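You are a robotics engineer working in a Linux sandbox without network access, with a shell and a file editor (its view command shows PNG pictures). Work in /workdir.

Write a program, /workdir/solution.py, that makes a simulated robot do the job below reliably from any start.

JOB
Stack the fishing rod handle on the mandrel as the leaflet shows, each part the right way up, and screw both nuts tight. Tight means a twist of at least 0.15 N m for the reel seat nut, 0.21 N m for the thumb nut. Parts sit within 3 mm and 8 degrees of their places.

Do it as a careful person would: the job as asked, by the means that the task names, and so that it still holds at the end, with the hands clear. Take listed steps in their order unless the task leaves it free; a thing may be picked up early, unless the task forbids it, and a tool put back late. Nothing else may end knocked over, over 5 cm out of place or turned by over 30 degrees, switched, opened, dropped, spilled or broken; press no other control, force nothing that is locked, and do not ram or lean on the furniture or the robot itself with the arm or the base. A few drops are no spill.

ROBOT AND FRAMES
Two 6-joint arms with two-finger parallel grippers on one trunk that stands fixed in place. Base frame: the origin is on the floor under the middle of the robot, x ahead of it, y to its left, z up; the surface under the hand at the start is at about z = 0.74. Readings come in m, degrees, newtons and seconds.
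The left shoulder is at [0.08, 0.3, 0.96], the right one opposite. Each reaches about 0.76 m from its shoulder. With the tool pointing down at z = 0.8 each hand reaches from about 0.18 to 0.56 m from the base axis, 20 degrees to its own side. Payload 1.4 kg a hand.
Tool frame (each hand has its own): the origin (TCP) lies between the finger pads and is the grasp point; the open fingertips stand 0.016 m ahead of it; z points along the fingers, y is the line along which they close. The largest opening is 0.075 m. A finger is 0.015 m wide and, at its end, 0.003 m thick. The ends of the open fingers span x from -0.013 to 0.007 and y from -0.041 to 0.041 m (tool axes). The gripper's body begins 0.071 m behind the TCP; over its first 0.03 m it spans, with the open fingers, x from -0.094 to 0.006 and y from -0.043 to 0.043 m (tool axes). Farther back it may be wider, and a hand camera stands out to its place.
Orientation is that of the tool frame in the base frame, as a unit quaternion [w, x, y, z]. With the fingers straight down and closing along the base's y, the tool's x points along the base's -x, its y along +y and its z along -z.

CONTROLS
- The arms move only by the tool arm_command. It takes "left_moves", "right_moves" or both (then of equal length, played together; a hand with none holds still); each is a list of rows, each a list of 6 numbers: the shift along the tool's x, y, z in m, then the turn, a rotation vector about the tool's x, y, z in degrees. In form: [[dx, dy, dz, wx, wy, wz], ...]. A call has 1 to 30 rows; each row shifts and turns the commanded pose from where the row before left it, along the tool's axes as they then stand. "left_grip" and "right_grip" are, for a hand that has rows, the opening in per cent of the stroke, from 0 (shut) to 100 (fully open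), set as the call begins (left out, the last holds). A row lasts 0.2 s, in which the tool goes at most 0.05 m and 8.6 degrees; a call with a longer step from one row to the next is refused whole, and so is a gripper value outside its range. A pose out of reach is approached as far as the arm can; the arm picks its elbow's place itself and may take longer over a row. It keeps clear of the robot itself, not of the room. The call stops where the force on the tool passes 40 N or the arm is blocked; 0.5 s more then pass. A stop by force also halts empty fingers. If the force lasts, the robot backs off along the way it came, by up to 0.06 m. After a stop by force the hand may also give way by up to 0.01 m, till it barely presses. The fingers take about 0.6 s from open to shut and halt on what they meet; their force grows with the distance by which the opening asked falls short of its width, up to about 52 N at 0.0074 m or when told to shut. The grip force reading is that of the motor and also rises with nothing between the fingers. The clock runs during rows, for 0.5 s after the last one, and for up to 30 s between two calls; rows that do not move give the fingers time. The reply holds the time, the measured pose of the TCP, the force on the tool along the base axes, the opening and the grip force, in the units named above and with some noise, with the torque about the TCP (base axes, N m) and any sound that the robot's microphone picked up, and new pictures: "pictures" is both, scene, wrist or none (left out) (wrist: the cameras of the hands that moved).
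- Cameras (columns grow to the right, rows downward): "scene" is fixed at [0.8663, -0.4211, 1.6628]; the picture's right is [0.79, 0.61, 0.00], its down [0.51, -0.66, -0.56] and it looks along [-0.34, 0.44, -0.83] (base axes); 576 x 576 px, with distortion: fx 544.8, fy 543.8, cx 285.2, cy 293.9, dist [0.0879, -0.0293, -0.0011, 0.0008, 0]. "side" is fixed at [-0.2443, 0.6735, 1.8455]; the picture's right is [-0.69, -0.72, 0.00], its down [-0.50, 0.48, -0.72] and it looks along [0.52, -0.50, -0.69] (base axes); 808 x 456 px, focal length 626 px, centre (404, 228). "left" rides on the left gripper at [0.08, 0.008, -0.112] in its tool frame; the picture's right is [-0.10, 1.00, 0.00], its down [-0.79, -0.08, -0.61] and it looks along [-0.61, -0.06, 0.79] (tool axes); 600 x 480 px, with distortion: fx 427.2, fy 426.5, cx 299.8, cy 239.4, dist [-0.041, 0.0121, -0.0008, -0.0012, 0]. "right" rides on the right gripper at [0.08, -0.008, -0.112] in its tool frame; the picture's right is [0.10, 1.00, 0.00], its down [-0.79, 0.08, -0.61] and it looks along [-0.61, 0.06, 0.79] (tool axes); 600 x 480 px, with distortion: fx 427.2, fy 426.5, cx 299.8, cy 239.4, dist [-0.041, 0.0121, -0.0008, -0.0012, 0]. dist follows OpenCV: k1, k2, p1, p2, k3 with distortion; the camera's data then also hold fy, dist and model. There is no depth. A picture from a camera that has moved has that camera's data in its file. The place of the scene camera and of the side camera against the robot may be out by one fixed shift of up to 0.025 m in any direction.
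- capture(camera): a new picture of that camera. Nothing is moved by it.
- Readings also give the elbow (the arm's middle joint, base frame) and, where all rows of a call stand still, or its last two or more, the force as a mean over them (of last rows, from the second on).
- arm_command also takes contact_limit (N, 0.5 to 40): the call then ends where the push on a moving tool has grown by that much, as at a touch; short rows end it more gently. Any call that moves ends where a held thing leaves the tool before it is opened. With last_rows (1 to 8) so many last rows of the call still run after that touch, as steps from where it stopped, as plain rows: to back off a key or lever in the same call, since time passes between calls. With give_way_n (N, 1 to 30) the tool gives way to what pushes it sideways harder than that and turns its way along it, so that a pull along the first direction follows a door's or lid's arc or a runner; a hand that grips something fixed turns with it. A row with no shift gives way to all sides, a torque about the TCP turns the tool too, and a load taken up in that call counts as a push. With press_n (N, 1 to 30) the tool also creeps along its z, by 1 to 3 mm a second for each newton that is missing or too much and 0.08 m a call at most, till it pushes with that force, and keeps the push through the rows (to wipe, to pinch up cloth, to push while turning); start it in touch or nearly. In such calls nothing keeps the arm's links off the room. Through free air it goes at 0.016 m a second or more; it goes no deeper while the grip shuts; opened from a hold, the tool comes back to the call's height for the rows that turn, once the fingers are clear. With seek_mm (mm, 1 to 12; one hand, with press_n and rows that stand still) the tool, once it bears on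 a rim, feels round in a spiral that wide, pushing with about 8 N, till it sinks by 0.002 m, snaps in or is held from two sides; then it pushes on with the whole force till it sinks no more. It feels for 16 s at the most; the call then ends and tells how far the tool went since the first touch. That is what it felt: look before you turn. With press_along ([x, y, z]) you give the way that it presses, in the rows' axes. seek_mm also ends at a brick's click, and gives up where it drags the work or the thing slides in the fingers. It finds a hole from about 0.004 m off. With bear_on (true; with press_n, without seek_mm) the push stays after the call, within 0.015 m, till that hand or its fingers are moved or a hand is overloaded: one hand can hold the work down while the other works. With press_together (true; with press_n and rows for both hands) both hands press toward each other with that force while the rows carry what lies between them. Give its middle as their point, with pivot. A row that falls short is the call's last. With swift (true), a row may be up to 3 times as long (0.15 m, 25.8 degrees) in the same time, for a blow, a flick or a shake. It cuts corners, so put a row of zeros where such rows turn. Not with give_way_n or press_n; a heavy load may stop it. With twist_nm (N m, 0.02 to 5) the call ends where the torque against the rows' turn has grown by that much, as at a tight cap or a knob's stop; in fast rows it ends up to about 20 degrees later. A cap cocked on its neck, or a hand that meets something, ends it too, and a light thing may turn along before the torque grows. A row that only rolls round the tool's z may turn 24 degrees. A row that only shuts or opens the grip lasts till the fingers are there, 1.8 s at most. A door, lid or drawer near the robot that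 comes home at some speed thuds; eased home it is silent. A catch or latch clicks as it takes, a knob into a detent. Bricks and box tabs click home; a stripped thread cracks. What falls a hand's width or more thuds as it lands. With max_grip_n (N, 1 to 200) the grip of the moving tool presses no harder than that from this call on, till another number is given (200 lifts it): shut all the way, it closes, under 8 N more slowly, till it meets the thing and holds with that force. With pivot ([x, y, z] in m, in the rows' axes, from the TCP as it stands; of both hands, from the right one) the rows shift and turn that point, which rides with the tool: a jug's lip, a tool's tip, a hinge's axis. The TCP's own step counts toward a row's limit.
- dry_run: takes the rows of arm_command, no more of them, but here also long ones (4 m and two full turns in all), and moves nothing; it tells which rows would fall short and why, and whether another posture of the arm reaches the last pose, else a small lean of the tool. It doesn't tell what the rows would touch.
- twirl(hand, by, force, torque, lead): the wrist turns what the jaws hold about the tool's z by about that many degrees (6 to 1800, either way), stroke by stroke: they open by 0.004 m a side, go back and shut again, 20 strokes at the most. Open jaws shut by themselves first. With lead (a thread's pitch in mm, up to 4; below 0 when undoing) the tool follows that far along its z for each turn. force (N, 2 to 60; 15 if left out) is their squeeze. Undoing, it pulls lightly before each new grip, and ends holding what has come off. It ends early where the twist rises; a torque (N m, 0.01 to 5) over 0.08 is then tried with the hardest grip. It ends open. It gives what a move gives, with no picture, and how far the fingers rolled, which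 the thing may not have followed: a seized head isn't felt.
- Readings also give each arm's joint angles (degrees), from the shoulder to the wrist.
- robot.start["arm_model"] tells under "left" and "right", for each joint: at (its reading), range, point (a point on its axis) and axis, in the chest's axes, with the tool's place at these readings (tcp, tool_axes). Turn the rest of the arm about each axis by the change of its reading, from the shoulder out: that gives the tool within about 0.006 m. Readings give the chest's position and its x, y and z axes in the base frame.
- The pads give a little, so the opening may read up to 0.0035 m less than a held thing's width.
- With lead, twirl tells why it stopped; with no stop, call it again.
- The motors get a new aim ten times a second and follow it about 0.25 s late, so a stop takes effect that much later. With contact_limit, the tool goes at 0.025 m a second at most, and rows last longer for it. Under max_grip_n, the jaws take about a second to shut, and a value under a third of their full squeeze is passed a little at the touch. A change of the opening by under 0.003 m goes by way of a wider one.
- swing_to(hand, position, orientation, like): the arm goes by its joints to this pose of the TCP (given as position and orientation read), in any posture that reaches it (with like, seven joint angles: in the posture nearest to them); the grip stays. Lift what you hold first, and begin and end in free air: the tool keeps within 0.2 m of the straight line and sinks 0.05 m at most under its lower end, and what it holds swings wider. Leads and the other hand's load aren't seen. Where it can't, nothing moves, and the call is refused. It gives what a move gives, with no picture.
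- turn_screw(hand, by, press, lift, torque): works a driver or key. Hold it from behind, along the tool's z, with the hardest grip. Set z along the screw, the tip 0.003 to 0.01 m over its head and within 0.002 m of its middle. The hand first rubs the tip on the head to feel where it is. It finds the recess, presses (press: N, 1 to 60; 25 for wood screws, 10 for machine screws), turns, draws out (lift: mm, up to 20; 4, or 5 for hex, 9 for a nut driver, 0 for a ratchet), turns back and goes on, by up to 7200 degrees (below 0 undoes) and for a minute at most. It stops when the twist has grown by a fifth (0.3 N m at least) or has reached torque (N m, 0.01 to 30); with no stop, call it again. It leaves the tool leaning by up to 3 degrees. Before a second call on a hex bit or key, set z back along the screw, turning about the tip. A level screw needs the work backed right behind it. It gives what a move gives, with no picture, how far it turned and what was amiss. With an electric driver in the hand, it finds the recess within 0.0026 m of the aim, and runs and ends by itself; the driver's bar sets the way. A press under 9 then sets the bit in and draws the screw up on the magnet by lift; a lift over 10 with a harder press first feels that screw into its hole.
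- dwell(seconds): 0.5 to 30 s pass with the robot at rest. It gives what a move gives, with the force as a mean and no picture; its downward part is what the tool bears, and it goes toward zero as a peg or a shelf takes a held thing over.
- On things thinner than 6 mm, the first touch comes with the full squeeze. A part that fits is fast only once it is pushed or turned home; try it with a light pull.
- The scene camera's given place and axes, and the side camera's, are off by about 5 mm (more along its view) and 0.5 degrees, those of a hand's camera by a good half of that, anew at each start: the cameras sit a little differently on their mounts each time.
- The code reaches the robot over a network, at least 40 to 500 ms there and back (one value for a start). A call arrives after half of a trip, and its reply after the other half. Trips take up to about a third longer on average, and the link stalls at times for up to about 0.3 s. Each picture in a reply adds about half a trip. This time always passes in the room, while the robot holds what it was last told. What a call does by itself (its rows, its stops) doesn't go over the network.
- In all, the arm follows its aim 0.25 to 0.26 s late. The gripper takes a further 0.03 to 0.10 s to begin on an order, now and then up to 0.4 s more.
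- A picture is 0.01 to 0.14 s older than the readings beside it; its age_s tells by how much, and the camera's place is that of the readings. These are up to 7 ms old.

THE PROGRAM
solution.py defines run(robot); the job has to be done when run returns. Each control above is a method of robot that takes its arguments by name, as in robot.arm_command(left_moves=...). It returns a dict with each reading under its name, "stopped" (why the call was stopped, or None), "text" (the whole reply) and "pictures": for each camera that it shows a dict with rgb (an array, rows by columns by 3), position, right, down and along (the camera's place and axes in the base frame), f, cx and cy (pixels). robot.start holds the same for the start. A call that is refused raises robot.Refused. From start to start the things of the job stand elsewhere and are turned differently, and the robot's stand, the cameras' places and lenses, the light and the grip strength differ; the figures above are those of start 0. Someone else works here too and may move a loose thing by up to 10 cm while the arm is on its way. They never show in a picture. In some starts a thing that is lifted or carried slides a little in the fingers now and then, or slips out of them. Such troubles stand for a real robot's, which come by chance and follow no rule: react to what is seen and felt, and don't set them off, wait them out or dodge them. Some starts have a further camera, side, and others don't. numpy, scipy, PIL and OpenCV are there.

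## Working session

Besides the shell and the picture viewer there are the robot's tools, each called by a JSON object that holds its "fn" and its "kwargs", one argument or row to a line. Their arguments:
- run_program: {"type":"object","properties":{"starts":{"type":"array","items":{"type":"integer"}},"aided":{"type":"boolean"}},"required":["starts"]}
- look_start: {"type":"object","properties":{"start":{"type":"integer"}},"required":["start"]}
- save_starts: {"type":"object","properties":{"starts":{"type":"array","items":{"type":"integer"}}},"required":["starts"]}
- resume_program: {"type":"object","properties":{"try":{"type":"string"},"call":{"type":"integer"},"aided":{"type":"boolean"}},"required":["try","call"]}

Start 0 reads:
time_s: 0.0
left_position: [0.3971, 0.3002, 0.8853]
left_orientation: [-0.004, 0.002, 1.0, 0.002]
left_contact_force: [0.4, 0.4, -0.1]
left_torque: [0.01, 0.02, -0.01]
left_finger_gap: 0.0749
left_finger_force: 0.1
left_joint angles: [0.1, 27.1, 0.0, 92.8, 60.6, 90.2, -0.1]
left_elbow: [0.2001, 0.3, 1.1951]
right_position: [0.3996, -0.3005, 0.8842]
right_orientation: [0.002, -0.002, 1.0, -0.002]
right_contact_force: [0.0, -0.8, 1.1]
right_torque: [0.02, 0.0, -0.02]
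right_finger_gap: 0.0749
right_finger_force: 0.0
right_joint angles: [0.1, 27.2, 0.0, 92.8, 59.9, 90.2, -0.1]
right_elbow: [0.2001, -0.2999, 1.1949]
chest position: [0.0001, 0.0, 0.9599]
chest axes: [[1.0, 0.0, 0.0], [0.0, 1.0, 0.0], [0.0, 0.0, 1.0]]
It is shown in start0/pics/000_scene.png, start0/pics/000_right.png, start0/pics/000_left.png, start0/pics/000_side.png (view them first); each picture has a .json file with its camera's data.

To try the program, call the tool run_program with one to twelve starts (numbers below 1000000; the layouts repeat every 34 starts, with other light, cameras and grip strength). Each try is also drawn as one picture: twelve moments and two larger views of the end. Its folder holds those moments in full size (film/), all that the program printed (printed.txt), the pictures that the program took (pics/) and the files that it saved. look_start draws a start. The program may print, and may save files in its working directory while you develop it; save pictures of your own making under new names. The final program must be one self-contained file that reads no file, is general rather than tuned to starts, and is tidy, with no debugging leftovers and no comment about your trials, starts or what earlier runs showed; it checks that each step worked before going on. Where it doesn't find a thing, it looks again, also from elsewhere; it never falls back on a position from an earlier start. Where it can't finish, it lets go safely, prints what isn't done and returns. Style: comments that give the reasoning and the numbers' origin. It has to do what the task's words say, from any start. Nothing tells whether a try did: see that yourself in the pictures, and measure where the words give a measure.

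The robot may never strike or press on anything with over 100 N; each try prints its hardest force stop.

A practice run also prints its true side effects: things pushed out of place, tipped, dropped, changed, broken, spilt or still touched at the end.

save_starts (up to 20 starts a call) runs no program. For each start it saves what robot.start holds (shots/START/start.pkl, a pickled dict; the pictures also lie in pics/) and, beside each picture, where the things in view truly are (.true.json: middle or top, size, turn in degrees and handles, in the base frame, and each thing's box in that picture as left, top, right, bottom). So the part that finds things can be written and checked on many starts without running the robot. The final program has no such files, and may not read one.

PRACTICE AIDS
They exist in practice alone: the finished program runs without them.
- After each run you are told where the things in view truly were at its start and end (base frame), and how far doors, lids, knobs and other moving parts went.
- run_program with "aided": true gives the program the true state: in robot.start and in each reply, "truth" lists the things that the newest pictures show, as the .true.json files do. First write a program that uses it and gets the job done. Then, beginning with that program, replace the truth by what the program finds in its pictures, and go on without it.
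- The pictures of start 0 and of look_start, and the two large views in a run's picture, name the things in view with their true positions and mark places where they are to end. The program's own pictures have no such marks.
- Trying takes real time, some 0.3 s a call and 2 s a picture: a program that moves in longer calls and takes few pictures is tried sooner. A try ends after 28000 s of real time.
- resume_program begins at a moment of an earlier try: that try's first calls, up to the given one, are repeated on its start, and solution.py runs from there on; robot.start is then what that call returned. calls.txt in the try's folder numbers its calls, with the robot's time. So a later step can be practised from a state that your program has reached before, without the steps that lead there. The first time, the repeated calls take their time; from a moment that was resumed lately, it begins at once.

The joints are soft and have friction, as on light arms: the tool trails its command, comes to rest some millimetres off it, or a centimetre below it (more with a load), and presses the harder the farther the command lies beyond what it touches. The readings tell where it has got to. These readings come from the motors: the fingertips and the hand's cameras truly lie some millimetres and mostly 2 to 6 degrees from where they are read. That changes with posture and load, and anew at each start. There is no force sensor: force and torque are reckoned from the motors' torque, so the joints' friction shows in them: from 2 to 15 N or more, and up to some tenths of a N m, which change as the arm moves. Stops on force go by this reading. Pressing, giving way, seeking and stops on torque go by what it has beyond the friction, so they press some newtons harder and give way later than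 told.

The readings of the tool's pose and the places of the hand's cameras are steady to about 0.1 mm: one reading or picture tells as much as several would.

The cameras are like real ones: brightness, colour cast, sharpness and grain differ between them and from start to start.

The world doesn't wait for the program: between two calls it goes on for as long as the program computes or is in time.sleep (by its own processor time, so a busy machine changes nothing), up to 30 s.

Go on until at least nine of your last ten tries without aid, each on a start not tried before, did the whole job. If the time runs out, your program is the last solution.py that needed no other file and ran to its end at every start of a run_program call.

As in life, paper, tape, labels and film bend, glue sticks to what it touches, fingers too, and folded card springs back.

```bash
cd /workdir; ls -laR . | head -50; for f in start0/pics/*.json; do echo $f; cat $f; echo; done; nproc; free -g; python3 -V
```

```text
.:
total 16
drwxr-xr-x  4 agent agent 4096 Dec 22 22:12 .
drwxr-xr-x 22 root  root  4096 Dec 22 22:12 ..
drwxr-xr-x  2 agent agent 4096 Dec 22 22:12 pics
drwxr-xr-x  3 agent agent 4096 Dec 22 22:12 start0

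./pics:
total 8
drwxr-xr-x 2 agent agent 4096 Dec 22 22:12 .
drwxr-xr-x 4 agent agent 4096 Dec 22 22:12 ..

./start0:
total 12
drwxr-xr-x 3 agent agent 4096 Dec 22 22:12 .
drwxr-xr-x 4 agent agent 4096 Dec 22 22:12 ..
drwxr-xr-x 2 agent agent 4096 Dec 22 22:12 pics

./start0/pics:
total 1616
drwxr-xr-x 2 agent agent   4096 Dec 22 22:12 .
drwxr-xr-x 3 agent agent   4096 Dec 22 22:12 ..
-rw-r--r-- 1 agent agent    275 Jan  1  1970 000_left.json
-rw-r--r-- 1 agent agent 308695 Jan  1  1970 000_left.png
-rw-r--r-- 1 agent agent    276 Jan  1  1970 000_right.json
-rw-r--r-- 1 agent agent 357818 Jan  1  1970 000_right.png
-rw-r--r-- 1 agent agent    273 Jan  1  1970 000_scene.json
-rw-r--r-- 1 agent agent 481242 Jan  1  1970 000_scene.png
-rw-r--r-- 1 agent agent    200 Jan  1  1970 000_side.json
-rw-r--r-- 1 agent agent 472315 Jan  1  1970 000_side.png
start0/pics/000_left.json
{"position": [0.3185, 0.3083, 0.9971], "right": [0.1001, 0.995, 0.0024], "down": [0.7908, -0.081, 0.6067], "along": [0.6038, -0.0589, -0.795], "f": 427.2, "cx": 299.8, "cy": 239.4, "fy": 426.5, "dist": [-0.041, 0.0121, -0.0008, -0.0012, 0], "model": "radial", "age_s": 0.024}
start0/pics/000_right.json
{"position": [0.3192, -0.3076, 0.9956], "right": [-0.1008, 0.9949, -0.005], "down": [0.7846, 0.0826, 0.6144], "along": [0.6117, 0.058, -0.789], "f": 427.2, "cx": 299.8, "cy": 239.4, "fy": 426.5, "dist": [-0.041, 0.0121, -0.0008, -0.0012, 0], "model": "radial", "age_s": 0.045}
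start0/pics/000_scene.json
{"position": [0.8663, -0.4211, 1.6628], "right": [0.7927, 0.6096, 0.0], "down": [0.5059, -0.6579, -0.5578], "along": [-0.34, 0.4422, -0.83], "f": 544.8, "cx": 285.2, "cy": 293.9, "fy": 543.8, "dist": [0.0879, -0.0293, -0.0011, 0.0008, 0], "model": "radial", "age_s": 0.072}
start0/pics/000_side.json
{"position": [-0.2443, 0.6735, 1.8455], "right": [-0.6934, -0.7206, 0.0], "down": [-0.4991, 0.4803, -0.7212], "along": [0.5197, -0.5001, -0.6927], "f": 626.4, "cx": 404.0, "cy": 228.0, "age_s": 0.053}
2
               total        used        free      shared  buff/cache   available
Mem:               3           0           3           0           0           3
Swap:              0           0           0
Python 3.13.15
```

View /workdir/start0/pics/000_scene.png

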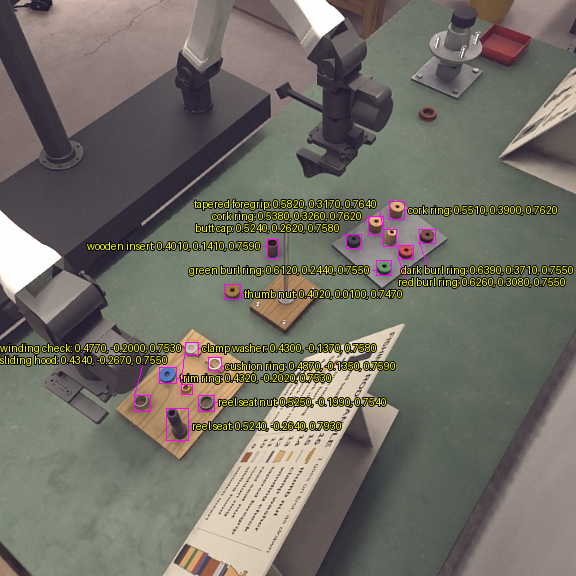

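View /workdir/start0/pics/000_right.png

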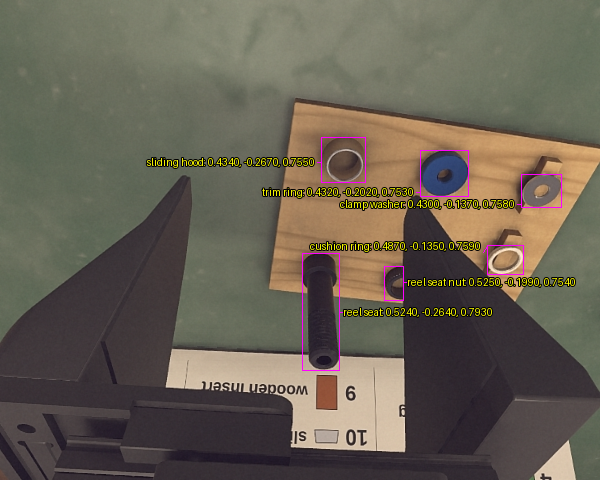

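View /workdir/start0/pics/000_left.png

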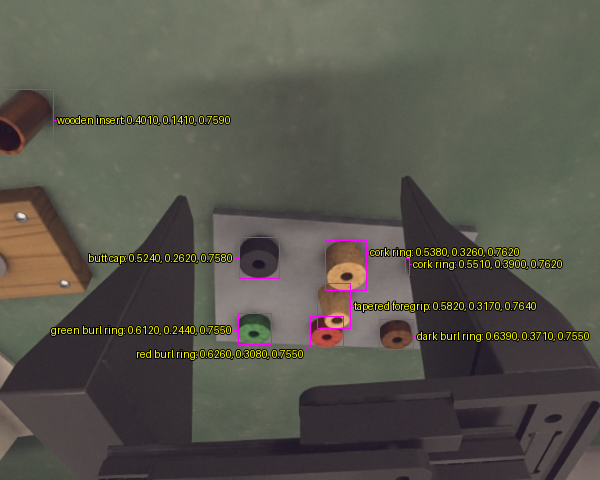

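View /workdir/start0/pics/000_side.png

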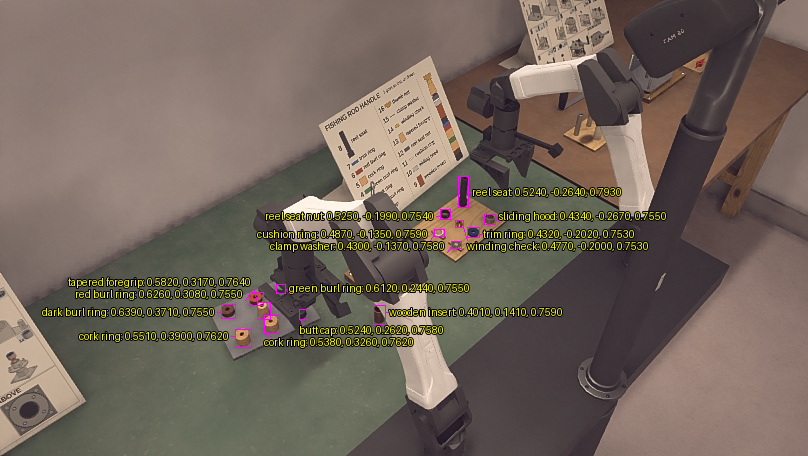

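{"fn": "save_starts", "kwargs": {
  "starts": [0,1,2,3,4,5,6,7,8,9,10,11,12,13,14,15,16,17,18,19]
}}

```text
shots/0: start.pkl, pics/000_scene.true.json, pics/000_right.true.json, pics/000_left.true.json, pics/000_side.true.json
shots/1: start.pkl, pics/000_scene.true.json, pics/000_right.true.json, pics/000_left.true.json, pics/000_side.true.json
shots/2: start.pkl, pics/000_scene.true.json, pics/000_right.true.json, pics/000_left.true.json, pics/000_side.true.json
shots/3: start.pkl, pics/000_scene.true.json, pics/000_right.true.json, pics/000_left.true.json, pics/000_side.true.json
shots/4: start.pkl, pics/000_scene.true.json, pics/000_right.true.json, pics/000_left.true.json, pics/000_side.true.json
shots/5: start.pkl, pics/000_scene.true.json, pics/000_right.true.json, pics/000_left.true.json, pics/000_side.true.json
shots/6: start.pkl, pics/000_scene.true.json, pics/000_right.true.json, pics/000_left.true.json, pics/000_side.true.json
shots/7: start.pkl, pics/000_scene.true.json, pics/000_right.true.json, pics/000_left.true.json, pics/000_side.true.json
shots/8: start.pkl, pics/000_scene.true.json, pics/000_right.true.json, pics/000_left.true.json, pics/000_side.true.json
shots/9: start.pkl, pics/000_scene.true.json, pics/000_right.true.json, pics/000_left.true.json, pics/000_side.true.json
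shots/10: start.pkl, pics/000_scene.true.json, pics/000_right.true.json, pics/000_left.true.json, pics/000_side.true.json
shots/11: start.pkl, pics/000_scene.true.json, pics/000_right.true.json, pics/000_left.true.json, pics/000_side.true.json
shots/12: start.pkl, pics/000_scene.true.json, pics/000_right.true.json, pics/000_left.true.json, pics/000_side.true.json
shots/13: start.pkl, pics/000_scene.true.json, pics/000_right.true.json, pics/000_left.true.json, pics/000_side.true.json
shots/14: start.pkl, pics/000_scene.true.json, pics/000_right.true.json, pics/000_left.true.json, pics/000_side.true.json
shots/15: start.pkl, pics/000_scene.true.json, pics/000_right.true.json, pics/000_left.true.json, pics/000_side.true.json
shots/16: start.pkl, pics/000_scene.true.json, pics/000_right.true.json, pics/000_left.true.json, pics/000_side.true.json
shots/17: start.pkl, pics/000_scene.true.json, pics/000_right.true.json, pics/000_left.true.json, pics/000_side.true.json
shots/18: start.pkl, pics/000_scene.true.json, pics/000_right.true.json, pics/000_left.true.json, pics/000_side.true.json
shots/19: start.pkl, pics/000_scene.true.json, pics/000_right.true.json, pics/000_left.true.json, pics/000_side.true.json
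```

{"fn": "save_starts", "kwargs": {
  "starts": [20,21,22,23,24,25,26,27,28,29,30,31,32,33]
}}

```text
shots/20: start.pkl, pics/000_scene.true.json, pics/000_right.true.json, pics/000_left.true.json, pics/000_side.true.json
shots/21: start.pkl, pics/000_scene.true.json, pics/000_right.true.json, pics/000_left.true.json, pics/000_side.true.json
shots/22: start.pkl, pics/000_scene.true.json, pics/000_right.true.json, pics/000_left.true.json, pics/000_side.true.json
shots/23: start.pkl, pics/000_scene.true.json, pics/000_right.true.json, pics/000_left.true.json, pics/000_side.true.json
shots/24: start.pkl, pics/000_scene.true.json, pics/000_right.true.json, pics/000_left.true.json, pics/000_side.true.json
shots/25: start.pkl, pics/000_scene.true.json, pics/000_right.true.json, pics/000_left.true.json, pics/000_side.true.json
shots/26: start.pkl, pics/000_scene.true.json, pics/000_right.true.json, pics/000_left.true.json, pics/000_side.true.json
shots/27: start.pkl, pics/000_scene.true.json, pics/000_right.true.json, pics/000_left.true.json, pics/000_side.true.json
shots/28: start.pkl, pics/000_scene.true.json, pics/000_right.true.json, pics/000_left.true.json, pics/000_side.true.json
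shots/29: start.pkl, pics/000_scene.true.json, pics/000_right.true.json, pics/000_left.true.json, pics/000_side.true.json
shots/30: start.pkl, pics/000_scene.true.json, pics/000_right.true.json, pics/000_left.true.json, pics/000_side.true.json
shots/31: start.pkl, pics/000_scene.true.json, pics/000_right.true.json, pics/000_left.true.json, pics/000_side.true.json
shots/32: start.pkl, pics/000_scene.true.json, pics/000_right.true.json, pics/000_left.true.json, pics/000_side.true.json
shots/33: start.pkl, pics/000_scene.true.json, pics/000_right.true.json, pics/000_left.true.json, pics/000_side.true.json
```

```bash
cd /workdir; ls shots/0/pics; cat shots/0/pics/000_scene.true.json; python3 -c "
import pickle
d=pickle.load(open('shots/0/start.pkl','rb'))
for k,v in d.items():
    if k=='pictures':
        for c,p in v.items(): print(c,{a:(b if a!='rgb' else b.shape) for a,b in p.items()})
    else: print(k,repr(v))
"; pip list 2>/dev/null
```

```text
000_left.json
000_left.png
000_left.true.json
000_right.json
000_right.png
000_right.true.json
000_scene.json
000_scene.png
000_scene.true.json
000_side.json
000_side.png
000_side.true.json
{"time_s": 0.0, "things": [{"name": "butt cap", "centre": [0.524, 0.262, 0.758], "size": [0.03, 0.029, 0.018], "yaw": -102.0, "tilt": 0, "foot_top_z": [0.749, 0.767], "box": [346, 234, 361, 248]}, {"name": "dark burl ring", "centre": [0.639, 0.371, 0.755], "size": [0.029, 0.028, 0.013], "yaw": -102.0, "tilt": 0, "foot_top_z": [0.749, 0.762], "box": [419, 229, 435, 243]}, {"name": "cork ring", "centre": [0.538, 0.326, 0.762], "size": [0.029, 0.028, 0.025], "yaw": -102.0, "tilt": 0, "foot_top_z": [0.749, 0.774], "box": [368, 216, 383, 234]}, {"name": "green burl ring", "centre": [0.612, 0.244, 0.755], "size": [0.029, 0.028, 0.013], "yaw": -102.0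, "tilt": 0, "foot_top_z": [0.749, 0.762], "box": [376, 260, 391, 275]}, {"name": "cork ring", "centre": [0.551, 0.39, 0.762], "size": [0.029, 0.028, 0.025], "yaw": -102.0, "tilt": 0, "foot_top_z": [0.749, 0.774], "box": [389, 201, 404, 219]}, {"name": "red burl ring", "centre": [0.626, 0.308, 0.755], "size": [0.029, 0.028, 0.013], "yaw": -102.0, "tilt": 0, "foot_top_z": [0.749, 0.762], "box": [398, 245, 413, 259]}, {"name": "trim ring", "centre": [0.432, -0.202, 0.753], "size": [0.029, 0.028, 0.008], "yaw": -88.0, "tilt": 0, "foot_top_z": [0.749, 0.757], "box": [159, 367, 176, 383]}, {"name": "reel seat", "centre": [0.524, -0.264, 0.793], "size": [0.025, 0.024, 0.088], "yaw": -88.0, "tilt": 0, "foot_top_z": [0.749, 0.837], "box": [166, 408, 188, 440]}, {"name": "wooden insert", "centre": [0.401, 0.141, 0.759], "size": [0.024, 0.022, 0.038], "yaw": -98.0, "tilt": 0, "foot_top_z": [0.74, 0.778], "box": [267, 239, 278, 258]}, {"name": "sliding hood", "centre": [0.434, -0.267, 0.755], "size": [0.027, 0.026, 0.013], "yaw": -88.0, "tilt": 0, "foot_top_z": [0.749, 0.762], "box": [134, 395, 150, 411]}, {"name": "cushion ring", "centre": [0.487, -0.135, 0.759], "size": [0.024, 0.023, 0.004], "yaw": -88.0, "tilt": 0, "foot_top_z": [0.757, 0.761], "box": [208, 357, 221, 370]}, {"name": "tapered foregrip", "centre": [0.582, 0.317, 0.764], "size": [0.028, 0.026, 0.03], "yaw": -102.0, "tilt": 0, "foot_top_z": [0.749, 0.779], "box": [383, 229, 396, 246]}, {"name": "winding check", "centre": [0.477, -0.2, 0.753], "size": [0.02, 0.019, 0.009], "yaw": -88.0, "tilt": 0, "foot_top_z": [0.749, 0.758], "box": [181, 384, 192, 394]}, {"name": "clamp washer", "centre": [0.43, -0.137, 0.758], "size": [0.024, 0.023, 0.002], "yaw": -88.0, "tilt": 0, "foot_top_z": [0.757, 0.759], "box": [185, 342,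 198, 354]}, {"name": "reel seat nut", "centre": [0.525, -0.199, 0.754], "size": [0.026, 0.024, 0.011], "yaw": -88.0, "tilt": 0, "foot_top_z": [0.749, 0.76], "box": [198, 395, 214, 411]}, {"name": "thumb nut", "centre": [0.402, 0.01, 0.747], "size": [0.03, 0.03, 0.014], "yaw": -125.0, "tilt": 0, "foot_top_z": [0.74, 0.754], "box": [224, 284, 240, 299]}]}stopped None
text 'time_s: 0.0\nleft_position: [0.3971, 0.3002, 0.8853]\nleft_orientation: [-0.004, 0.002, 1.0, 0.002]\nleft_contact_force: [0.4, 0.4, -0.1]\nleft_torque: [0.01, 0.02, -0.01]\nleft_finger_gap: 0.0749\nleft_finger_force: 0.1\nleft_joint angles: [0.1, 27.1, 0.0, 92.8, 60.6, 90.2, -0.1]\nleft_elbow: [0.2001, 0.3, 1.1951]\nright_position: [0.3996, -0.3005, 0.8842]\nright_orientation: [0.002, -0.002, 1.0, -0.002]\nright_contact_force: [0.0, -0.8, 1.1]\nright_torque: [0.02, 0.0, -0.02]\nright_finger_gap: 0.0749\nright_finger_force: 0.0\nright_joint angles: [0.1, 27.2, 0.0, 92.8, 59.9, 90.2, -0.1]\nright_elbow: [0.2001, -0.2999, 1.1949]\nchest position: [0.0001, 0.0, 0.9599]\nchest axes: [[1.0, 0.0, 0.0], [0.0, 1.0, 0.0], [0.0, 0.0, 1.0]]'
time_s 0.0
left_position [0.3971, 0.3002, 0.8853]
left_orientation [-0.004, 0.002, 1.0, 0.002]
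left_contact_force [0.4, 0.4, -0.1]
left_torque [0.01, 0.02, -0.01]
left_finger_gap 0.0749
left_finger_force 0.1
left_joint angles [0.1, 27.1, 0.0, 92.8, 60.6, 90.2, -0.1]
left_elbow [0.2001, 0.3, 1.1951]
right_position [0.3996, -0.3005, 0.8842]
right_orientation [0.002, -0.002, 1.0, -0.002]
right_contact_force [0.0, -0.8, 1.1]
right_torque [0.02, 0.0, -0.02]
right_finger_gap 0.0749
right_finger_force 0.0
right_joint angles [0.1, 27.2, 0.0, 92.8, 59.9, 90.2, -0.1]
right_elbow [0.2001, -0.2999, 1.1949]
chest position [0.0001, 0.0, 0.9599]
chest axes [[1.0, 0.0, 0.0], [0.0, 1.0, 0.0], [0.0, 0.0, 1.0]]
scene {'position': array([ 0.8663, -0.4211,  1.6628]), 'right': array([0.7927, 0.6096, 0.    ]), 'down': array([ 0.5059, -0.6579, -0.5578]), 'along': array([-0.34  ,  0.4422, -0.83  ]), 'f': 544.8, 'cx': 285.2, 'cy': 293.9, 'fy': 543.8, 'dist': array([ 0.0879, -0.0293, -0.0011,  0.0008,  0.    ]), 'model': 'radial', 'age_s': 0.072, 'rgb': (576, 576, 3)}
right {'position': array([ 0.3192, -0.3076,  0.9956]), 'right': array([-0.1008,  0.9949, -0.005 ]), 'down': array([0.7846, 0.0826, 0.6144]), 'along': array([ 0.6117,  0.058 , -0.789 ]), 'f': 427.2, 'cx': 299.8, 'cy': 239.4, 'fy': 426.5, 'dist': array([-0.041 ,  0.0121, -0.0008, -0.0012,  0.    ]), 'model': 'radial', 'age_s': 0.045, 'rgb': (480, 600, 3)}
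left {'position': array([0.3185, 0.3083, 0.9971]), 'right': array([0.1001, 0.995 , 0.0024]), 'down': array([ 0.7908, -0.081 ,  0.6067]), 'along': array([ 0.6038, -0.0589, -0.795 ]), 'f': 427.2, 'cx': 299.8, 'cy': 239.4, 'fy': 426.5, 'dist': array([-0.041 ,  0.0121, -0.0008, -0.0012,  0.    ]), 'model': 'radial', 'age_s': 0.024, 'rgb': (480, 600, 3)}
side {'position': array([-0.2443,  0.6735,  1.8455]), 'right': array([-0.6934, -0.7206,  0.    ]), 'down': array([-0.4991,  0.4803, -0.7212]), 'along': array([ 0.5197, -0.5001, -0.6927]), 'f': 626.4, 'cx': 404.0, 'cy': 228.0, 'age_s': 0.053, 'rgb': (456, 808, 3)}
arm_model {'left': {'at': [0.08, 27.07, 0.0, 92.76, 60.56, 90.21, -0.1], 'range': [[-148.0, 173.0], [-88.0, 118.0], [0.0, 0.0], [2.0, 175.0], [-88.0, 88.0], [2.0, 178.0], [-118.0, 118.0]], 'point': [[0.06, 0.3, -0.0409], [0.08, 0.2999, 0.0], [0.08, 0.2999, 0.0], [0.2001, 0.2998, 0.2351], [0.4425, 0.2994, 0.1652], [0.4815, 0.2994, 0.091], [0.4418, 0.2996, 0.056]], 'axis': [[0.0, 0.0, -1.0], [0.0014, 1.0, 0.0], [0.0, 0.0, 0.0], [0.0014, 1.0, 0.0], [0.0014, 1.0, 0.0], [1.0, -0.0014, -0.0069], [0.0069, -0.0037, 1.0]], 'slides': [False, False, False, False, False, False, False], 'tcp': [0.3969, 0.3002, -0.0747], 'tool_axes': [[-1.0, 0.0031, 0.0069], [0.0032, 1.0, 0.0037], [-0.0069, 0.0037, -1.0]]}, 'right': {'at': [0.06, 27.15, 0.0, 92.77, 59.88, 90.23, -0.11], 'range': [[-148.0, 173.0], [-88.0, 118.0], [0.0, 0.0], [2.0, 175.0], [-88.0, 88.0], [2.0, 178.0], [-118.0, 118.0]], 'point': [[0.06, -0.3, -0.0409], [0.08, -0.3, 0.0], [0.08, -0.3, 0.0], [0.2005, -0.2998, 0.2349], [0.4428, -0.2996, 0.1647], [0.4825, -0.2996, 0.0909], [0.4431, -0.2998, 0.0554]], 'axis': [[0.0, 0.0, 1.0], [-0.001, 1.0, 0.0], [0.0, 0.0, 0.0], [-0.001, 1.0, 0.0], [-0.001, 1.0, 0.0], [-1.0, -0.001, -0.0035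], [0.0035, -0.0041, -1.0]], 'slides': [False, False, False, False, False, False, False], 'tcp': [0.3996, -0.3004, -0.0757], 'tool_axes': [[-1.0, -0.003, -0.0035], [-0.0029, 1.0, -0.0041], [0.0035, -0.0041, -1.0]]}}
```

```bash
cd /workdir; python3 -m pip list 2>/dev/null; python3 -c "
import numpy, scipy, cv2, PIL; print(numpy.__version__, scipy.__version__, cv2.__version__)
for m in ['torch','sklearn','matplotlib','numba','mujoco','jax']:
    try: __import__(m); print(m,'ok')
    except Exception as e: print(m,'no')
"; which gcc g++ cc clang
python3 -c "
from PIL import Image
im=Image.open('shots/0/pics/000_side.png').crop((310,50,480,220)).resize((1020,1020),Image.LANCZOS); im.save('/tmp/a.png')
W=Image.new('RGB',(1728,1152))
for i in range(6):
    W.paste(Image.open(f'shots/{i+1}/pics/000_scene.png'),((i%3)*576,(i//3)*576))
W.save('/tmp/b.png')
"
```

```text
2.3.5 1.16.1 4.12.0
torch no
sklearn no
matplotlib no
numba no
mujoco ok
jax nowhich: no gcc in (/usr/local/sbin:/usr/local/bin:/usr/sbin:/usr/bin:/sbin:/bin)
which: no g++ in (/usr/local/sbin:/usr/local/bin:/usr/sbin:/usr/bin:/sbin:/bin)
which: no cc in (/usr/local/sbin:/usr/local/bin:/usr/sbin:/usr/bin:/sbin:/bin)
which: no clang in (/usr/local/sbin:/usr/local/bin:/usr/sbin:/usr/bin:/sbin:/bin)
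```

View /tmp/a.png

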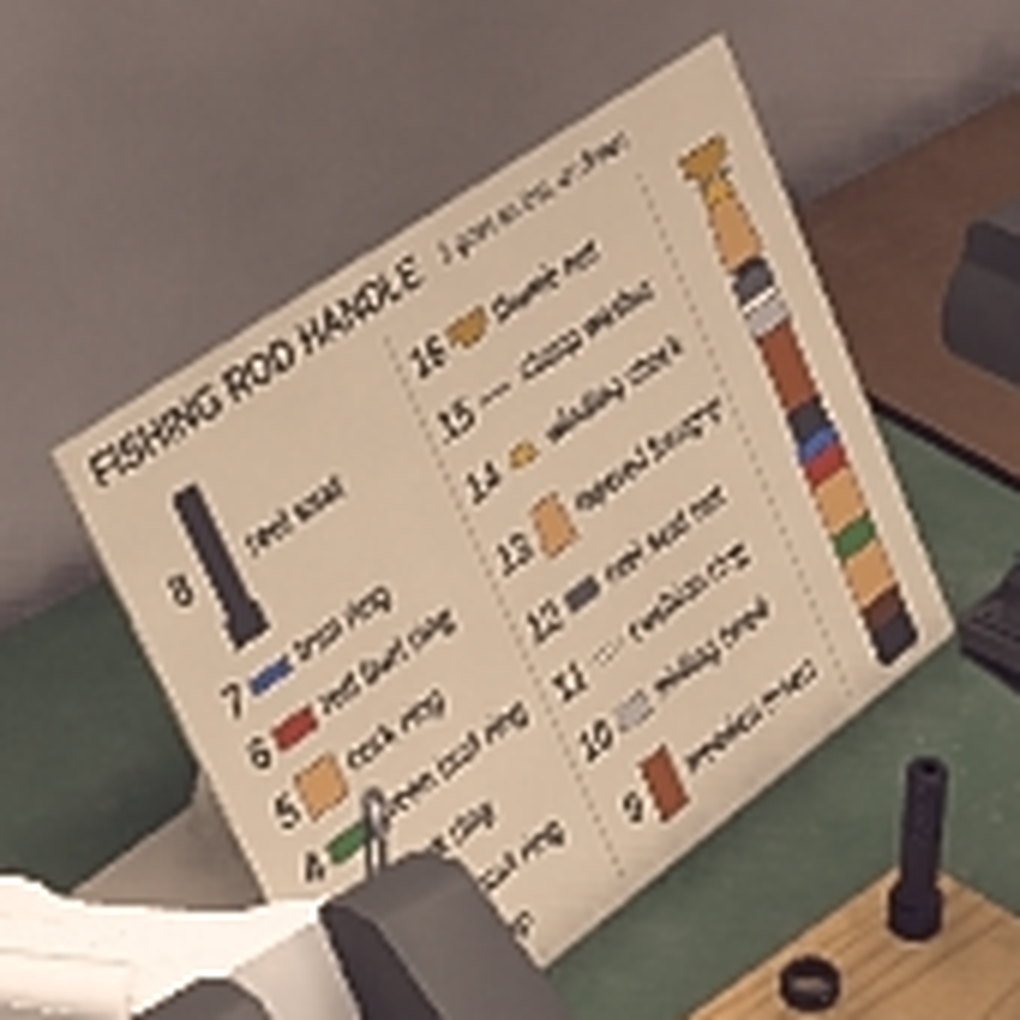

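View /tmp/b.png

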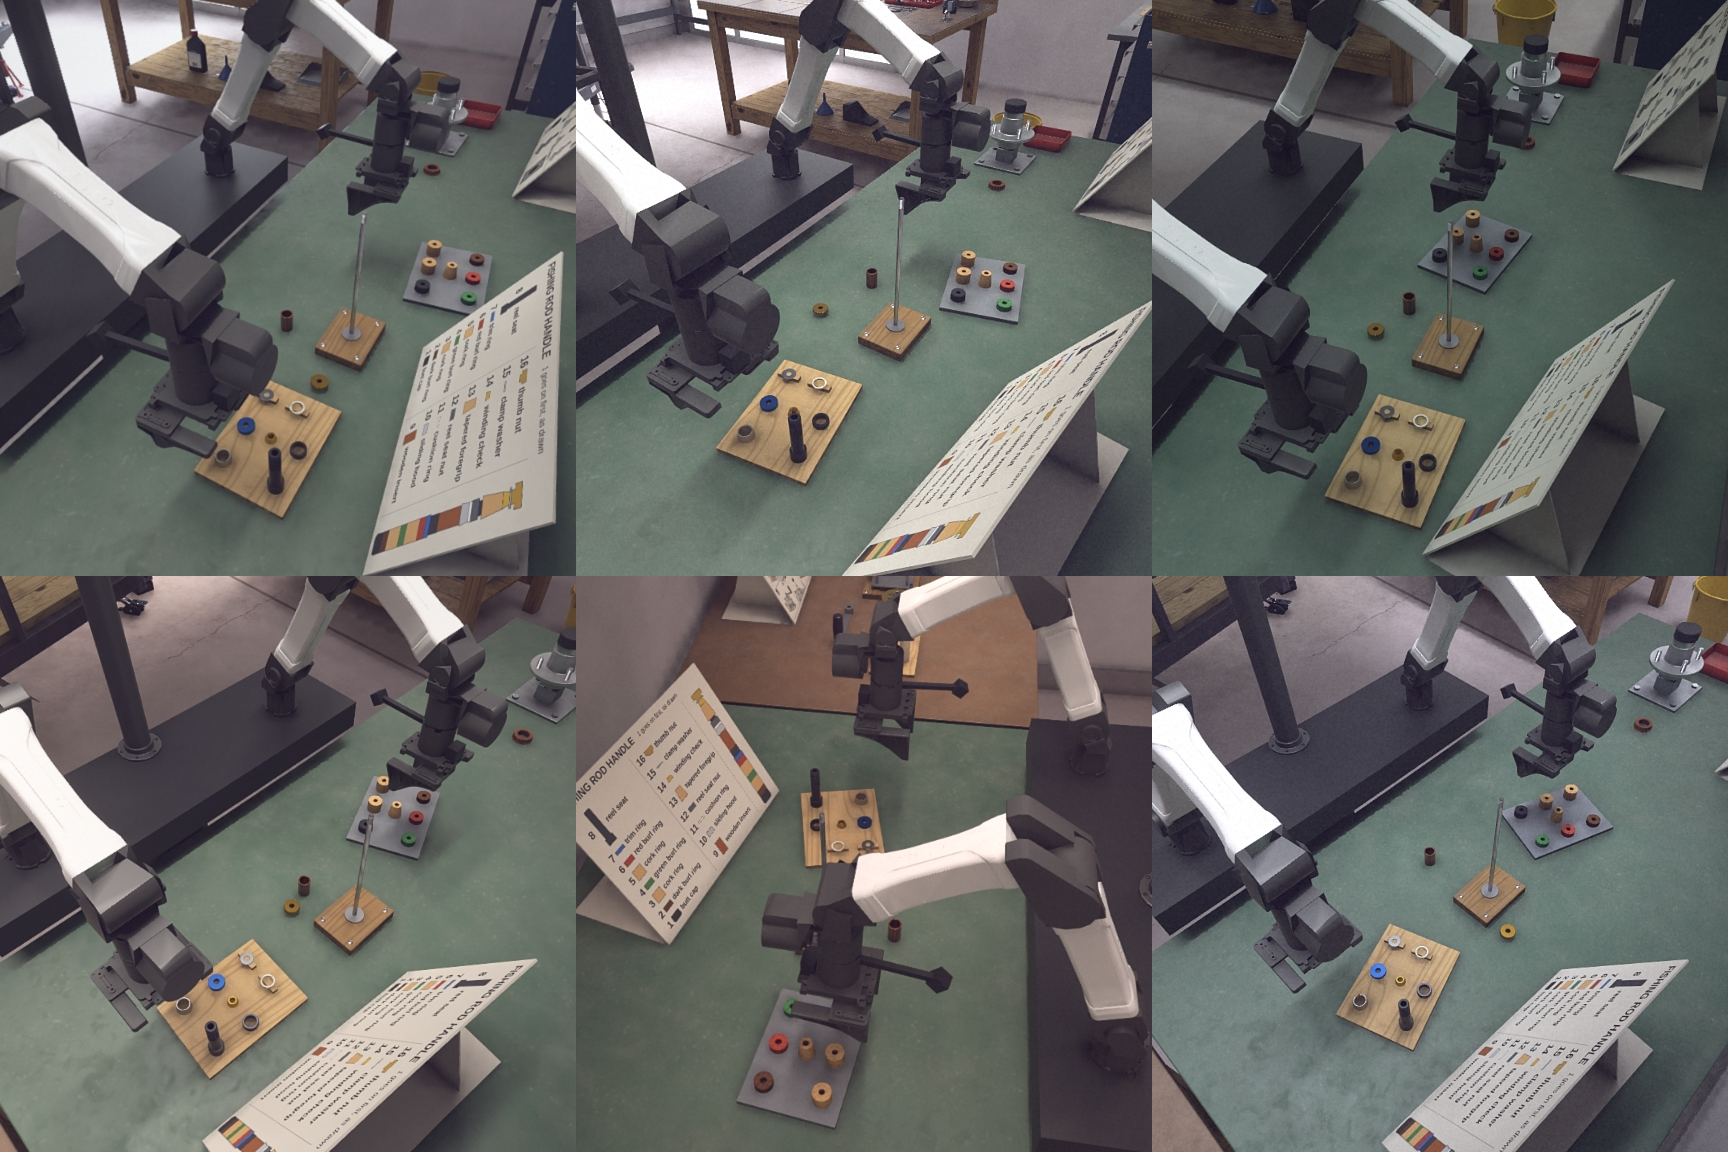

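```bash
cd /workdir; cat > /tmp/s.py <<'E'
import json,glob,numpy as np,pickle
np.set_printoptions(precision=3,suppress=True,linewidth=200)
A={}
for s in range(34):
    th={}
    for f in glob.glob(f'shots/{s}/pics/*.true.json'):
        j=json.load(open(f))
        for t in j['things']:
            th[(t['name'],tuple(t['centre']))]=t
        if set(j)-{'time_s','things'}: print(j.keys())
    for (n,c),t in th.items(): A.setdefault(n,[]).append(list(c)+[t['yaw'],t['tilt']]+t['size']+t['foot_top_z'])
    d=pickle.load(open(f'shots/{s}/start.pkl','rb'))
    p=d['pictures']
    if s<12: print(s,len(th),d['left_position'],d['chest position'],list(p),p['scene']['position'],p['scene']['f'],p['left']['f'],p['left']['rgb'].shape,p['left']['position']-d['left_position'],p['side']['position'])
for n,v in A.items():
    v=np.array(v); print(n,len(v),'\n  ',v.min(0),'\n  ',v.max(0))
E
python3 /tmp/s.py
```

```text
0 16 [0.3971, 0.3002, 0.8853] [0.0001, 0.0, 0.9599] ['scene', 'right', 'left', 'side'] [ 0.866 -0.421  1.663] 544.8 427.2 (480, 600, 3) [-0.079  0.008  0.112] [-0.244  0.673  1.845]
1 16 [0.3999, 0.2998, 0.885] [0.0001, 0.0002, 0.96] ['scene', 'right', 'left', 'side'] [ 0.731 -0.626  1.499] 553.4 427.2 (480, 600, 3) [-0.08   0.008  0.111] [0.007 0.454 1.675]
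2 16 [0.3992, 0.3011, 0.885] [-0.0001, 0.0001, 0.9598] ['scene', 'right', 'left', 'side'] [ 0.861 -0.604  1.421] 534.6 427.2 (480, 600, 3) [-0.08   0.008  0.111] [0.325 0.695 1.557]
3 16 [0.3997, 0.3001, 0.8848] [-0.0, -0.0002, 0.9602] ['scene', 'right', 'left', 'side'] [ 0.808 -0.793  1.735] 769.6 427.2 (480, 600, 3) [-0.08   0.008  0.111] [0.233 0.083 1.819]
4 16 [0.3989, 0.3003, 0.885] [0.0, 0.0001, 0.9599] ['scene', 'right', 'left', 'side'] [ 0.808 -0.428  1.608] 555.6 427.2 (480, 600, 3) [-0.079  0.007  0.111] [ 0.124 -0.098  1.837]
5 16 [0.3985, 0.299, 0.8849] [0.0001, -0.0002, 0.96] ['scene', 'right', 'left', 'side'] [0.341 0.881 1.819] 769.6 427.2 (480, 600, 3) [-0.081  0.009  0.111] [0.785 0.478 1.629]
6 16 [0.3988, 0.2995, 0.8848] [0.0001, 0.0001, 0.96] ['scene', 'right', 'left', 'side'] [ 0.86  -0.425  1.647] 532.7 427.2 (480, 600, 3) [-0.08   0.009  0.111] [-0.172  0.685  1.901]
7 16 [0.3997, 0.3012, 0.8848] [0.0002, -0.0001, 0.9598] ['scene', 'right', 'left', 'side'] [-0.234  0.63   1.914] 753.1 427.2 (480, 600, 3) [-0.081  0.006  0.111] [0.859 0.552 1.659]
8 16 [0.3971, 0.3, 0.8867] [-0.0, 0.0001, 0.96] ['scene', 'right', 'left', 'side'] [ 0.822 -0.554  1.589] 520.6 427.2 (480, 600, 3) [-0.079  0.009  0.112] [-0.256 -1.008  2.088]
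9 16 [0.4006, 0.3006, 0.8848] [-0.0001, 0.0, 0.9599] ['scene', 'right', 'left', 'side'] [0.762 0.535 1.694] 562.5 427.2 (480, 600, 3) [-0.082  0.008  0.11 ] [-0.042  0.731  1.962]
10 16 [0.3997, 0.3007, 0.8849] [-0.0, -0.0001, 0.9599] ['scene', 'right', 'left', 'side'] [0.758 0.593 1.573] 595.4 427.2 (480, 600, 3) [-0.08   0.007  0.111] [0.19  0.883 1.811]
11 16 [0.3996, 0.3003, 0.885] [0.0001, -0.0, 0.96] ['scene', 'right', 'left', 'side'] [ 0.778 -0.592  1.428] 560.0 427.2 (480, 600, 3) [-0.08   0.008  0.111] [-0.081  0.727  1.183]
butt cap 34 
   [   0.326    0.199    0.758 -121.       0.       0.03     0.029    0.018    0.749    0.767] 
   [  0.57    0.295   0.758 -65.      0.      0.03    0.029   0.018   0.749   0.767]
dark burl ring 34 
   [   0.4      0.281    0.755 -121.       0.       0.029    0.028    0.013    0.749    0.762] 
   [  0.659   0.446   0.755 -65.      0.      0.029   0.028   0.013   0.749   0.762]
cork ring 68 
   [   0.318    0.258    0.762 -121.       0.       0.029    0.028    0.025    0.749    0.774] 
   [  0.569   0.415   0.762 -65.      0.      0.029   0.028   0.025   0.749   0.774]
green burl ring 34 
   [   0.411    0.162    0.755 -121.       0.       0.029    0.028    0.013    0.749    0.762] 
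   [  0.66    0.328   0.755 -65.      0.      0.029   0.028   0.013   0.749   0.762]
red burl ring 34 
   [   0.427    0.221    0.755 -121.       0.       0.029    0.028    0.013    0.749    0.762] 
   [  0.659   0.387   0.755 -65.      0.      0.029   0.028   0.013   0.749   0.762]
trim ring 34 
   [   0.327   -0.289    0.753 -121.       0.       0.029    0.028    0.008    0.749    0.757] 
   [  0.497  -0.156   0.753 -62.      0.      0.029   0.028   0.008   0.749   0.757]
reel seat 34 
   [   0.404   -0.353    0.793 -121.       0.       0.025    0.024    0.088    0.749    0.837] 
   [  0.598  -0.237   0.793 -62.      0.      0.025   0.024   0.088   0.749   0.837]
wooden insert 34 
   [   0.351    0.035    0.759 -126.       0.       0.024    0.022    0.038    0.74     0.778] 
   [  0.572   0.2     0.759 -52.      0.      0.024   0.022   0.038   0.74    0.778]
sliding hood 34 
   [   0.321   -0.354    0.755 -121.       0.       0.027    0.026    0.013    0.749    0.762] 
   [  0.51   -0.219   0.755 -62.      0.      0.027   0.026   0.013   0.749   0.762]
cushion ring 34 
   [   0.374   -0.223    0.759 -121.       0.       0.024    0.023    0.004    0.757    0.761] 
   [  0.557  -0.103   0.759 -62.      0.      0.024   0.023   0.004   0.757   0.761]
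tapered foregrip 34 
   [   0.386    0.24     0.764 -121.       0.       0.028    0.026    0.03     0.749    0.779] 
   [  0.614   0.368   0.764 -65.      0.      0.028   0.026   0.03    0.749   0.779]
winding check 34 
   [   0.372   -0.288    0.753 -121.       0.       0.02     0.019    0.009    0.749    0.758] 
   [  0.541  -0.165   0.753 -62.      0.      0.02    0.019   0.009   0.749   0.758]
clamp washer 34 
   [   0.317   -0.224    0.758 -121.       0.       0.024    0.023    0.002    0.757    0.759] 
   [  0.509  -0.092   0.758 -62.      0.      0.024   0.023   0.002   0.757   0.759]
reel seat nut 34 
   [   0.419   -0.288    0.754 -121.       0.       0.026    0.024    0.011    0.749    0.76 ] 
   [  0.588  -0.174   0.754 -62.      0.      0.026   0.024   0.011   0.749   0.76 ]
thumb nut 34 
   [   0.343   -0.074    0.747 -125.       0.       0.03     0.03     0.014    0.74     0.754] 
   [  0.593   0.089   0.747 -55.      0.      0.03    0.03    0.014   0.74    0.754]
```

{"fn": "look_start", "kwargs": {
  "start": 5
}}

```text
time_s: 0.0
left_position: [0.3985, 0.299, 0.8849]
left_orientation: [-0.001, 0.002, 1.0, -0.002]
left_contact_force: [0.0, 0.3, -0.5]
left_torque: [-0.03, 0.0, 0.0]
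left_finger_gap: 0.0749
left_finger_force: 0.1
left_joint angles: [0.1, 27.1, 0.0, 92.7, 60.2, 89.8, -0.1]
left_elbow: [0.2, 0.3001, 1.1951]
right_position: [0.3995, -0.2993, 0.8841]
right_orientation: [0.002, -0.001, 1.0, 0.003]
right_contact_force: [-0.3, 0.0, -0.3]
right_torque: [-0.05, -0.02, -0.03]
right_finger_gap: 0.0749
right_finger_force: 0.0
right_joint angles: [-0.1, 27.2, 0.0, 92.7, 59.9, 89.6, -0.1]
right_elbow: [0.201, -0.3001, 1.195]
chest position: [0.0001, -0.0002, 0.96]
chest axes: [[1.0, 0.0, 0.0], [0.0, 1.0, 0.0], [0.0, 0.0, 1.0]]
pictures: runs/003_start5/pics/000_scene.png, runs/003_start5/pics/000_right.png, runs/003_start5/pics/000_left.png, runs/003_start5/pics/000_side.png
```

```bash
cd /workdir; cat > /tmp/s.py <<'E'
import json,glob,numpy as np,pickle,cv2
from scipy.optimize import least_squares
from scipy.spatial.transform import Rotation as Ro
np.set_printoptions(precision=1,suppress=True,linewidth=200)
for s in range(0,20):
    d=pickle.load(open(f'shots/{s}/start.pkl','rb'))
    out=''
    for c in ['left','right']:
        p=d['pictures'][c]
        T=[t for t in json.load(open(f'shots/{s}/pics/000_{c}.true.json'))['things'] if t['box'][0]>2 and t['box'][2]<597 and t['box'][1]>2]
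        R0=np.array([p['right'],p['down'],p['along']]).T
        K=np.array([[p['f'],0,p['cx']],[0,p['fy'],p['cy']],[0,0,1]])
        a=np.linspace(0,6.283,40)
        def res(x):
            R=Ro.from_rotvec(x[:3]).as_matrix()@R0; o=p['position']+x[3:]
            r=[]
            for t in T:
                rad=t['size'][1]/2
                P=np.vstack([np.c_[t['centre'][0]+rad*np.cos(a),t['centre'][1]+rad*np.sin(a),0*a+z] for z in t['foot_top_z']])
                u=cv2.projectPoints((P-o)@R,np.zeros(3),np.zeros(3),K,p['dist'])[0][:,0]
                r+=list(np.r_[u.min(0),u.max(0)]-t['box'])
            return np.r_[r,x[:3]/0.1,x[3:]/0.02]
        f=least_squares(res,np.zeros(6),loss='cauchy',f_scale=10); f=least_squares(res,f.x,loss='cauchy')
        tcp=np.array(d[c+'_position']); dt=Ro.from_rotvec(f.x[:3]).apply(tcp-p['position'])+p['position']+f.x[3:]-tcp
        out+=f"{c} n{len(T)} rot{np.degrees(f.x[:3])} cam{f.x[3:]*1000} tcp{dt*1000} {np.median(abs(f.fun)):.1f} | "
    print(s,out, p['f'],p['cx'],p['dist'][0])
E
python3 /tmp/s.py
```

```text
Traceback (most recent call last):
  File "/tmp/s.py", line 10, in <module>
    T=[t for t in json.load(open(f'shots/{s}/pics/000_{c}.true.json'))['things'] if t['box'][0]>2 and t['box'][2]<597 and t['box'][1]>2]
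                                                                                    ~^^^^^^^
KeyError: 'box'
```

```bash
cd /workdir; sed -i "s/if t\['box'\]\[0\]>2/if 'box' in t and t['box'][0]>2/" /tmp/s.py; python3 /tmp/s.py
```

```text
0 left n7 rot[ 1.8 -2.8  0.3] cam[-8.2 -4.4  0.7] tcp[-2.9 -0.6  4.5] 0.4 | right n6 rot[-0.1  1.3  4.4] cam[ 4.4 -5.2 -1.9] tcp[ 1.   0.7 -3.7] 0.4 |  427.2 299.8 -0.041
1 left n7 rot[0.7 1.4 2.6] cam[-0.8 -7.8  3.5] tcp[-3.2 -2.9  1.5] 0.4 | right n7 rot[-2.   0.8  2. ] cam[1.  1.2 8.3] tcp[-0.8  0.1  6.9] 0.4 |  427.2 299.8 -0.041
2 left n7 rot[ 2.9 -0.5 -1.7] cam[ 0.5 -1.   2.5] tcp[1.3 2.1 2.9] 0.3 | right n6 rot[-0.1  2.1 -0.4] cam[5.3 7.9 1.2] tcp[ 1.1  7.1 -1.7] 0.5 |  427.2 299.8 -0.041
3 left n6 rot[0.5 1.3 0.6] cam[ 1.  -0.7  1.6] tcp[-1.5  1.  -0.3] 0.3 | right n6 rot[-1.2 -4.9 -4. ] cam[-12.1  17.3  -5.5] tcp[-2.5  9.2  1.6] 0.7 |  427.2 299.8 -0.041
4 left n4 rot[-3.1  4.2  2.8] cam[22.5  9.1  3.8] tcp[14.5  6.7 -1.3] 0.4 | right n7 rot[-1.6 -0.  -1.4] cam[2.3 5.6 4.3] tcp[2.4 0.6 4.1] 0.3 |  427.2 299.8 -0.041
5 left n8 rot[ 0.2 -2.3 -3.4] cam[-1.   3.6 -1.4] tcp[ 2.9 -0.9  1.9] 0.4 | right n5 rot[-4.1 -1.8 -1.6] cam[-5.6 14.5 -2.8] tcp[-2.   4.4 -0.4] 0.5 |  427.2 299.8 -0.041
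6 left n7 rot[ 1.8 -2.5 -1.8] cam[-3.4 -2.9 -3.4] tcp[ 1.2 -2.  -0. ] 0.3 | right n5 rot[-0.9 -1.3 -1.1] cam[-2.5  6.6 -1.4] tcp[0.3 3.3 0.4] 0.4 |  427.2 299.8 -0.041
7 left n7 rot[ 0.2  1.5 -2.3] cam[6.  5.6 0.7] tcp[ 2.8  2.7 -1.3] 0.3 | right n7 rot[-0.3 -0.7  2.7] cam[-2.4  1.9  4.7] tcp[-1.5  4.9  5.6] 0.5 |  427.2 299.8 -0.041
8 left n8 rot[-0.3 -3.   2.8] cam[-4.5 -3.3 -5.9] tcp[ 1.6  0.2 -1.6] 0.5 | right n6 rot[-1.4  2.4 -3.3] cam[ 4.8 11.8 11.5] tcp[0.3 4.5 8.1] 0.5 |  427.2 299.8 -0.041
9 left n7 rot[ 1.5  3.5 -1.9] cam[7.5 0.6 9.1] tcp[0.3 0.8 4.1] 0.5 | right n7 rot[-0.1  1.3  1.5] cam[-4.2  1.9  9. ] tcp[-7.1  3.8  7.1] 0.7 |  427.2 299.8 -0.041
10 left n8 rot[-1.3  1.9  0.6] cam[1.1 1.4 3. ] tcp[-2.5 -0.4  0.6] 0.4 | right n7 rot[-3.8  2.9 -3.4] cam[ 5.5 17.8  7. ] tcp[-0.1  5.5  3. ] 0.8 |  427.2 299.8 -0.041
11 left n7 rot[ 0.7  0.6 -2. ] cam[-0.1  2.2  3.1] tcp[-1.6  0.7  2.2] 0.5 | right n6 rot[-1.3 -2.9 -3.6] cam[-4.5  9.9  0.8] tcp[1.4 2.2 4.9] 0.6 |  427.2 299.8 -0.041
12 left n2 rot[-2.9  0.2 -0.1] cam[-0.3 -0.  -3.1] tcp[-0.8 -5.9 -2.9] 0.2 | right n6 rot[-3.3  3.8  0.1] cam[ 2.4 11.9 11.3] tcp[-5.2  5.6  5.9] 0.6 |  427.2 299.8 -0.041
13 left n7 rot[-0.1 -3.5 -0.6] cam[-8.1 -0.6 -8.2] tcp[-1.5 -1.7 -3.1] 0.4 | right n7 rot[-1.2 -1.9 -3.1] cam[-0.9 12.5  0.8] tcp[3.1 5.7 3.4] 0.7 |  427.2 299.8 -0.041
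14 left n6 rot[-0.5 -0.3 -6.6] cam[ 4.3 13.7 -1.6] tcp[ 3.2  3.5 -1. ] 0.5 | right n3 rot[-5.3  2.6 -0.9] cam[ 5.5 24.3 10.3] tcp[ 0.4 12.5  6.6] 0.6 |  427.2 299.8 -0.041
15 left n6 rot[ 0.4 -0.3 -1.3] cam[-2.2  1.7  1. ] tcp[-1.9  0.6  1.3] 0.4 | right n7 rot[ 0.6 -0.2 -3.6] cam[1.7 8.8 4.5] tcp[2.4 4.8 4.8] 0.8 |  427.2 299.8 -0.041
16 left n7 rot[-1.  -0.2 -2.1] cam[ 0.3  3.3 -4.4] tcp[ 0.3 -1.7 -3.9] 0.4 | right n6 rot[-0.6  2.2  0.1] cam[ 4.9  8.9 10.3] tcp[0.6 7.8 7.2] 0.6 |  427.2 299.8 -0.041
17 left n7 rot[-0.7 -0.6 -3.5] cam[ 2.5  5.3 -0.7] tcp[ 3.  -0.9  0.4] 0.5 | right n7 rot[-0.9 -0.3  0.2] cam[0.7 8.3 3. ] tcp[1.4 6.8 3.3] 0.4 |  427.2 299.8 -0.041
18 left n7 rot[-3.  -2.7  1.6] cam[-3.1  1.1 -7.5] tcp[ 2.5 -2.3 -3. ] 0.4 | right n7 rot[ 0.2 -2.5  1. ] cam[-5.1  2.5  4.1] tcp[-0.5  4.3  7.6] 0.5 |  427.2 299.8 -0.041
19 left n7 rot[-0.9 -2.3  2.3] cam[-4.1  2.2 -1.8] tcp[0.6 3.8 1.6] 0.5 | right n6 rot[ 0.1 -1.6 -2.4] cam[-5.   9.5 -1.6] tcp[-1.7  6.3  0.7] 0.5 |  427.2 299.8 -0.041
```

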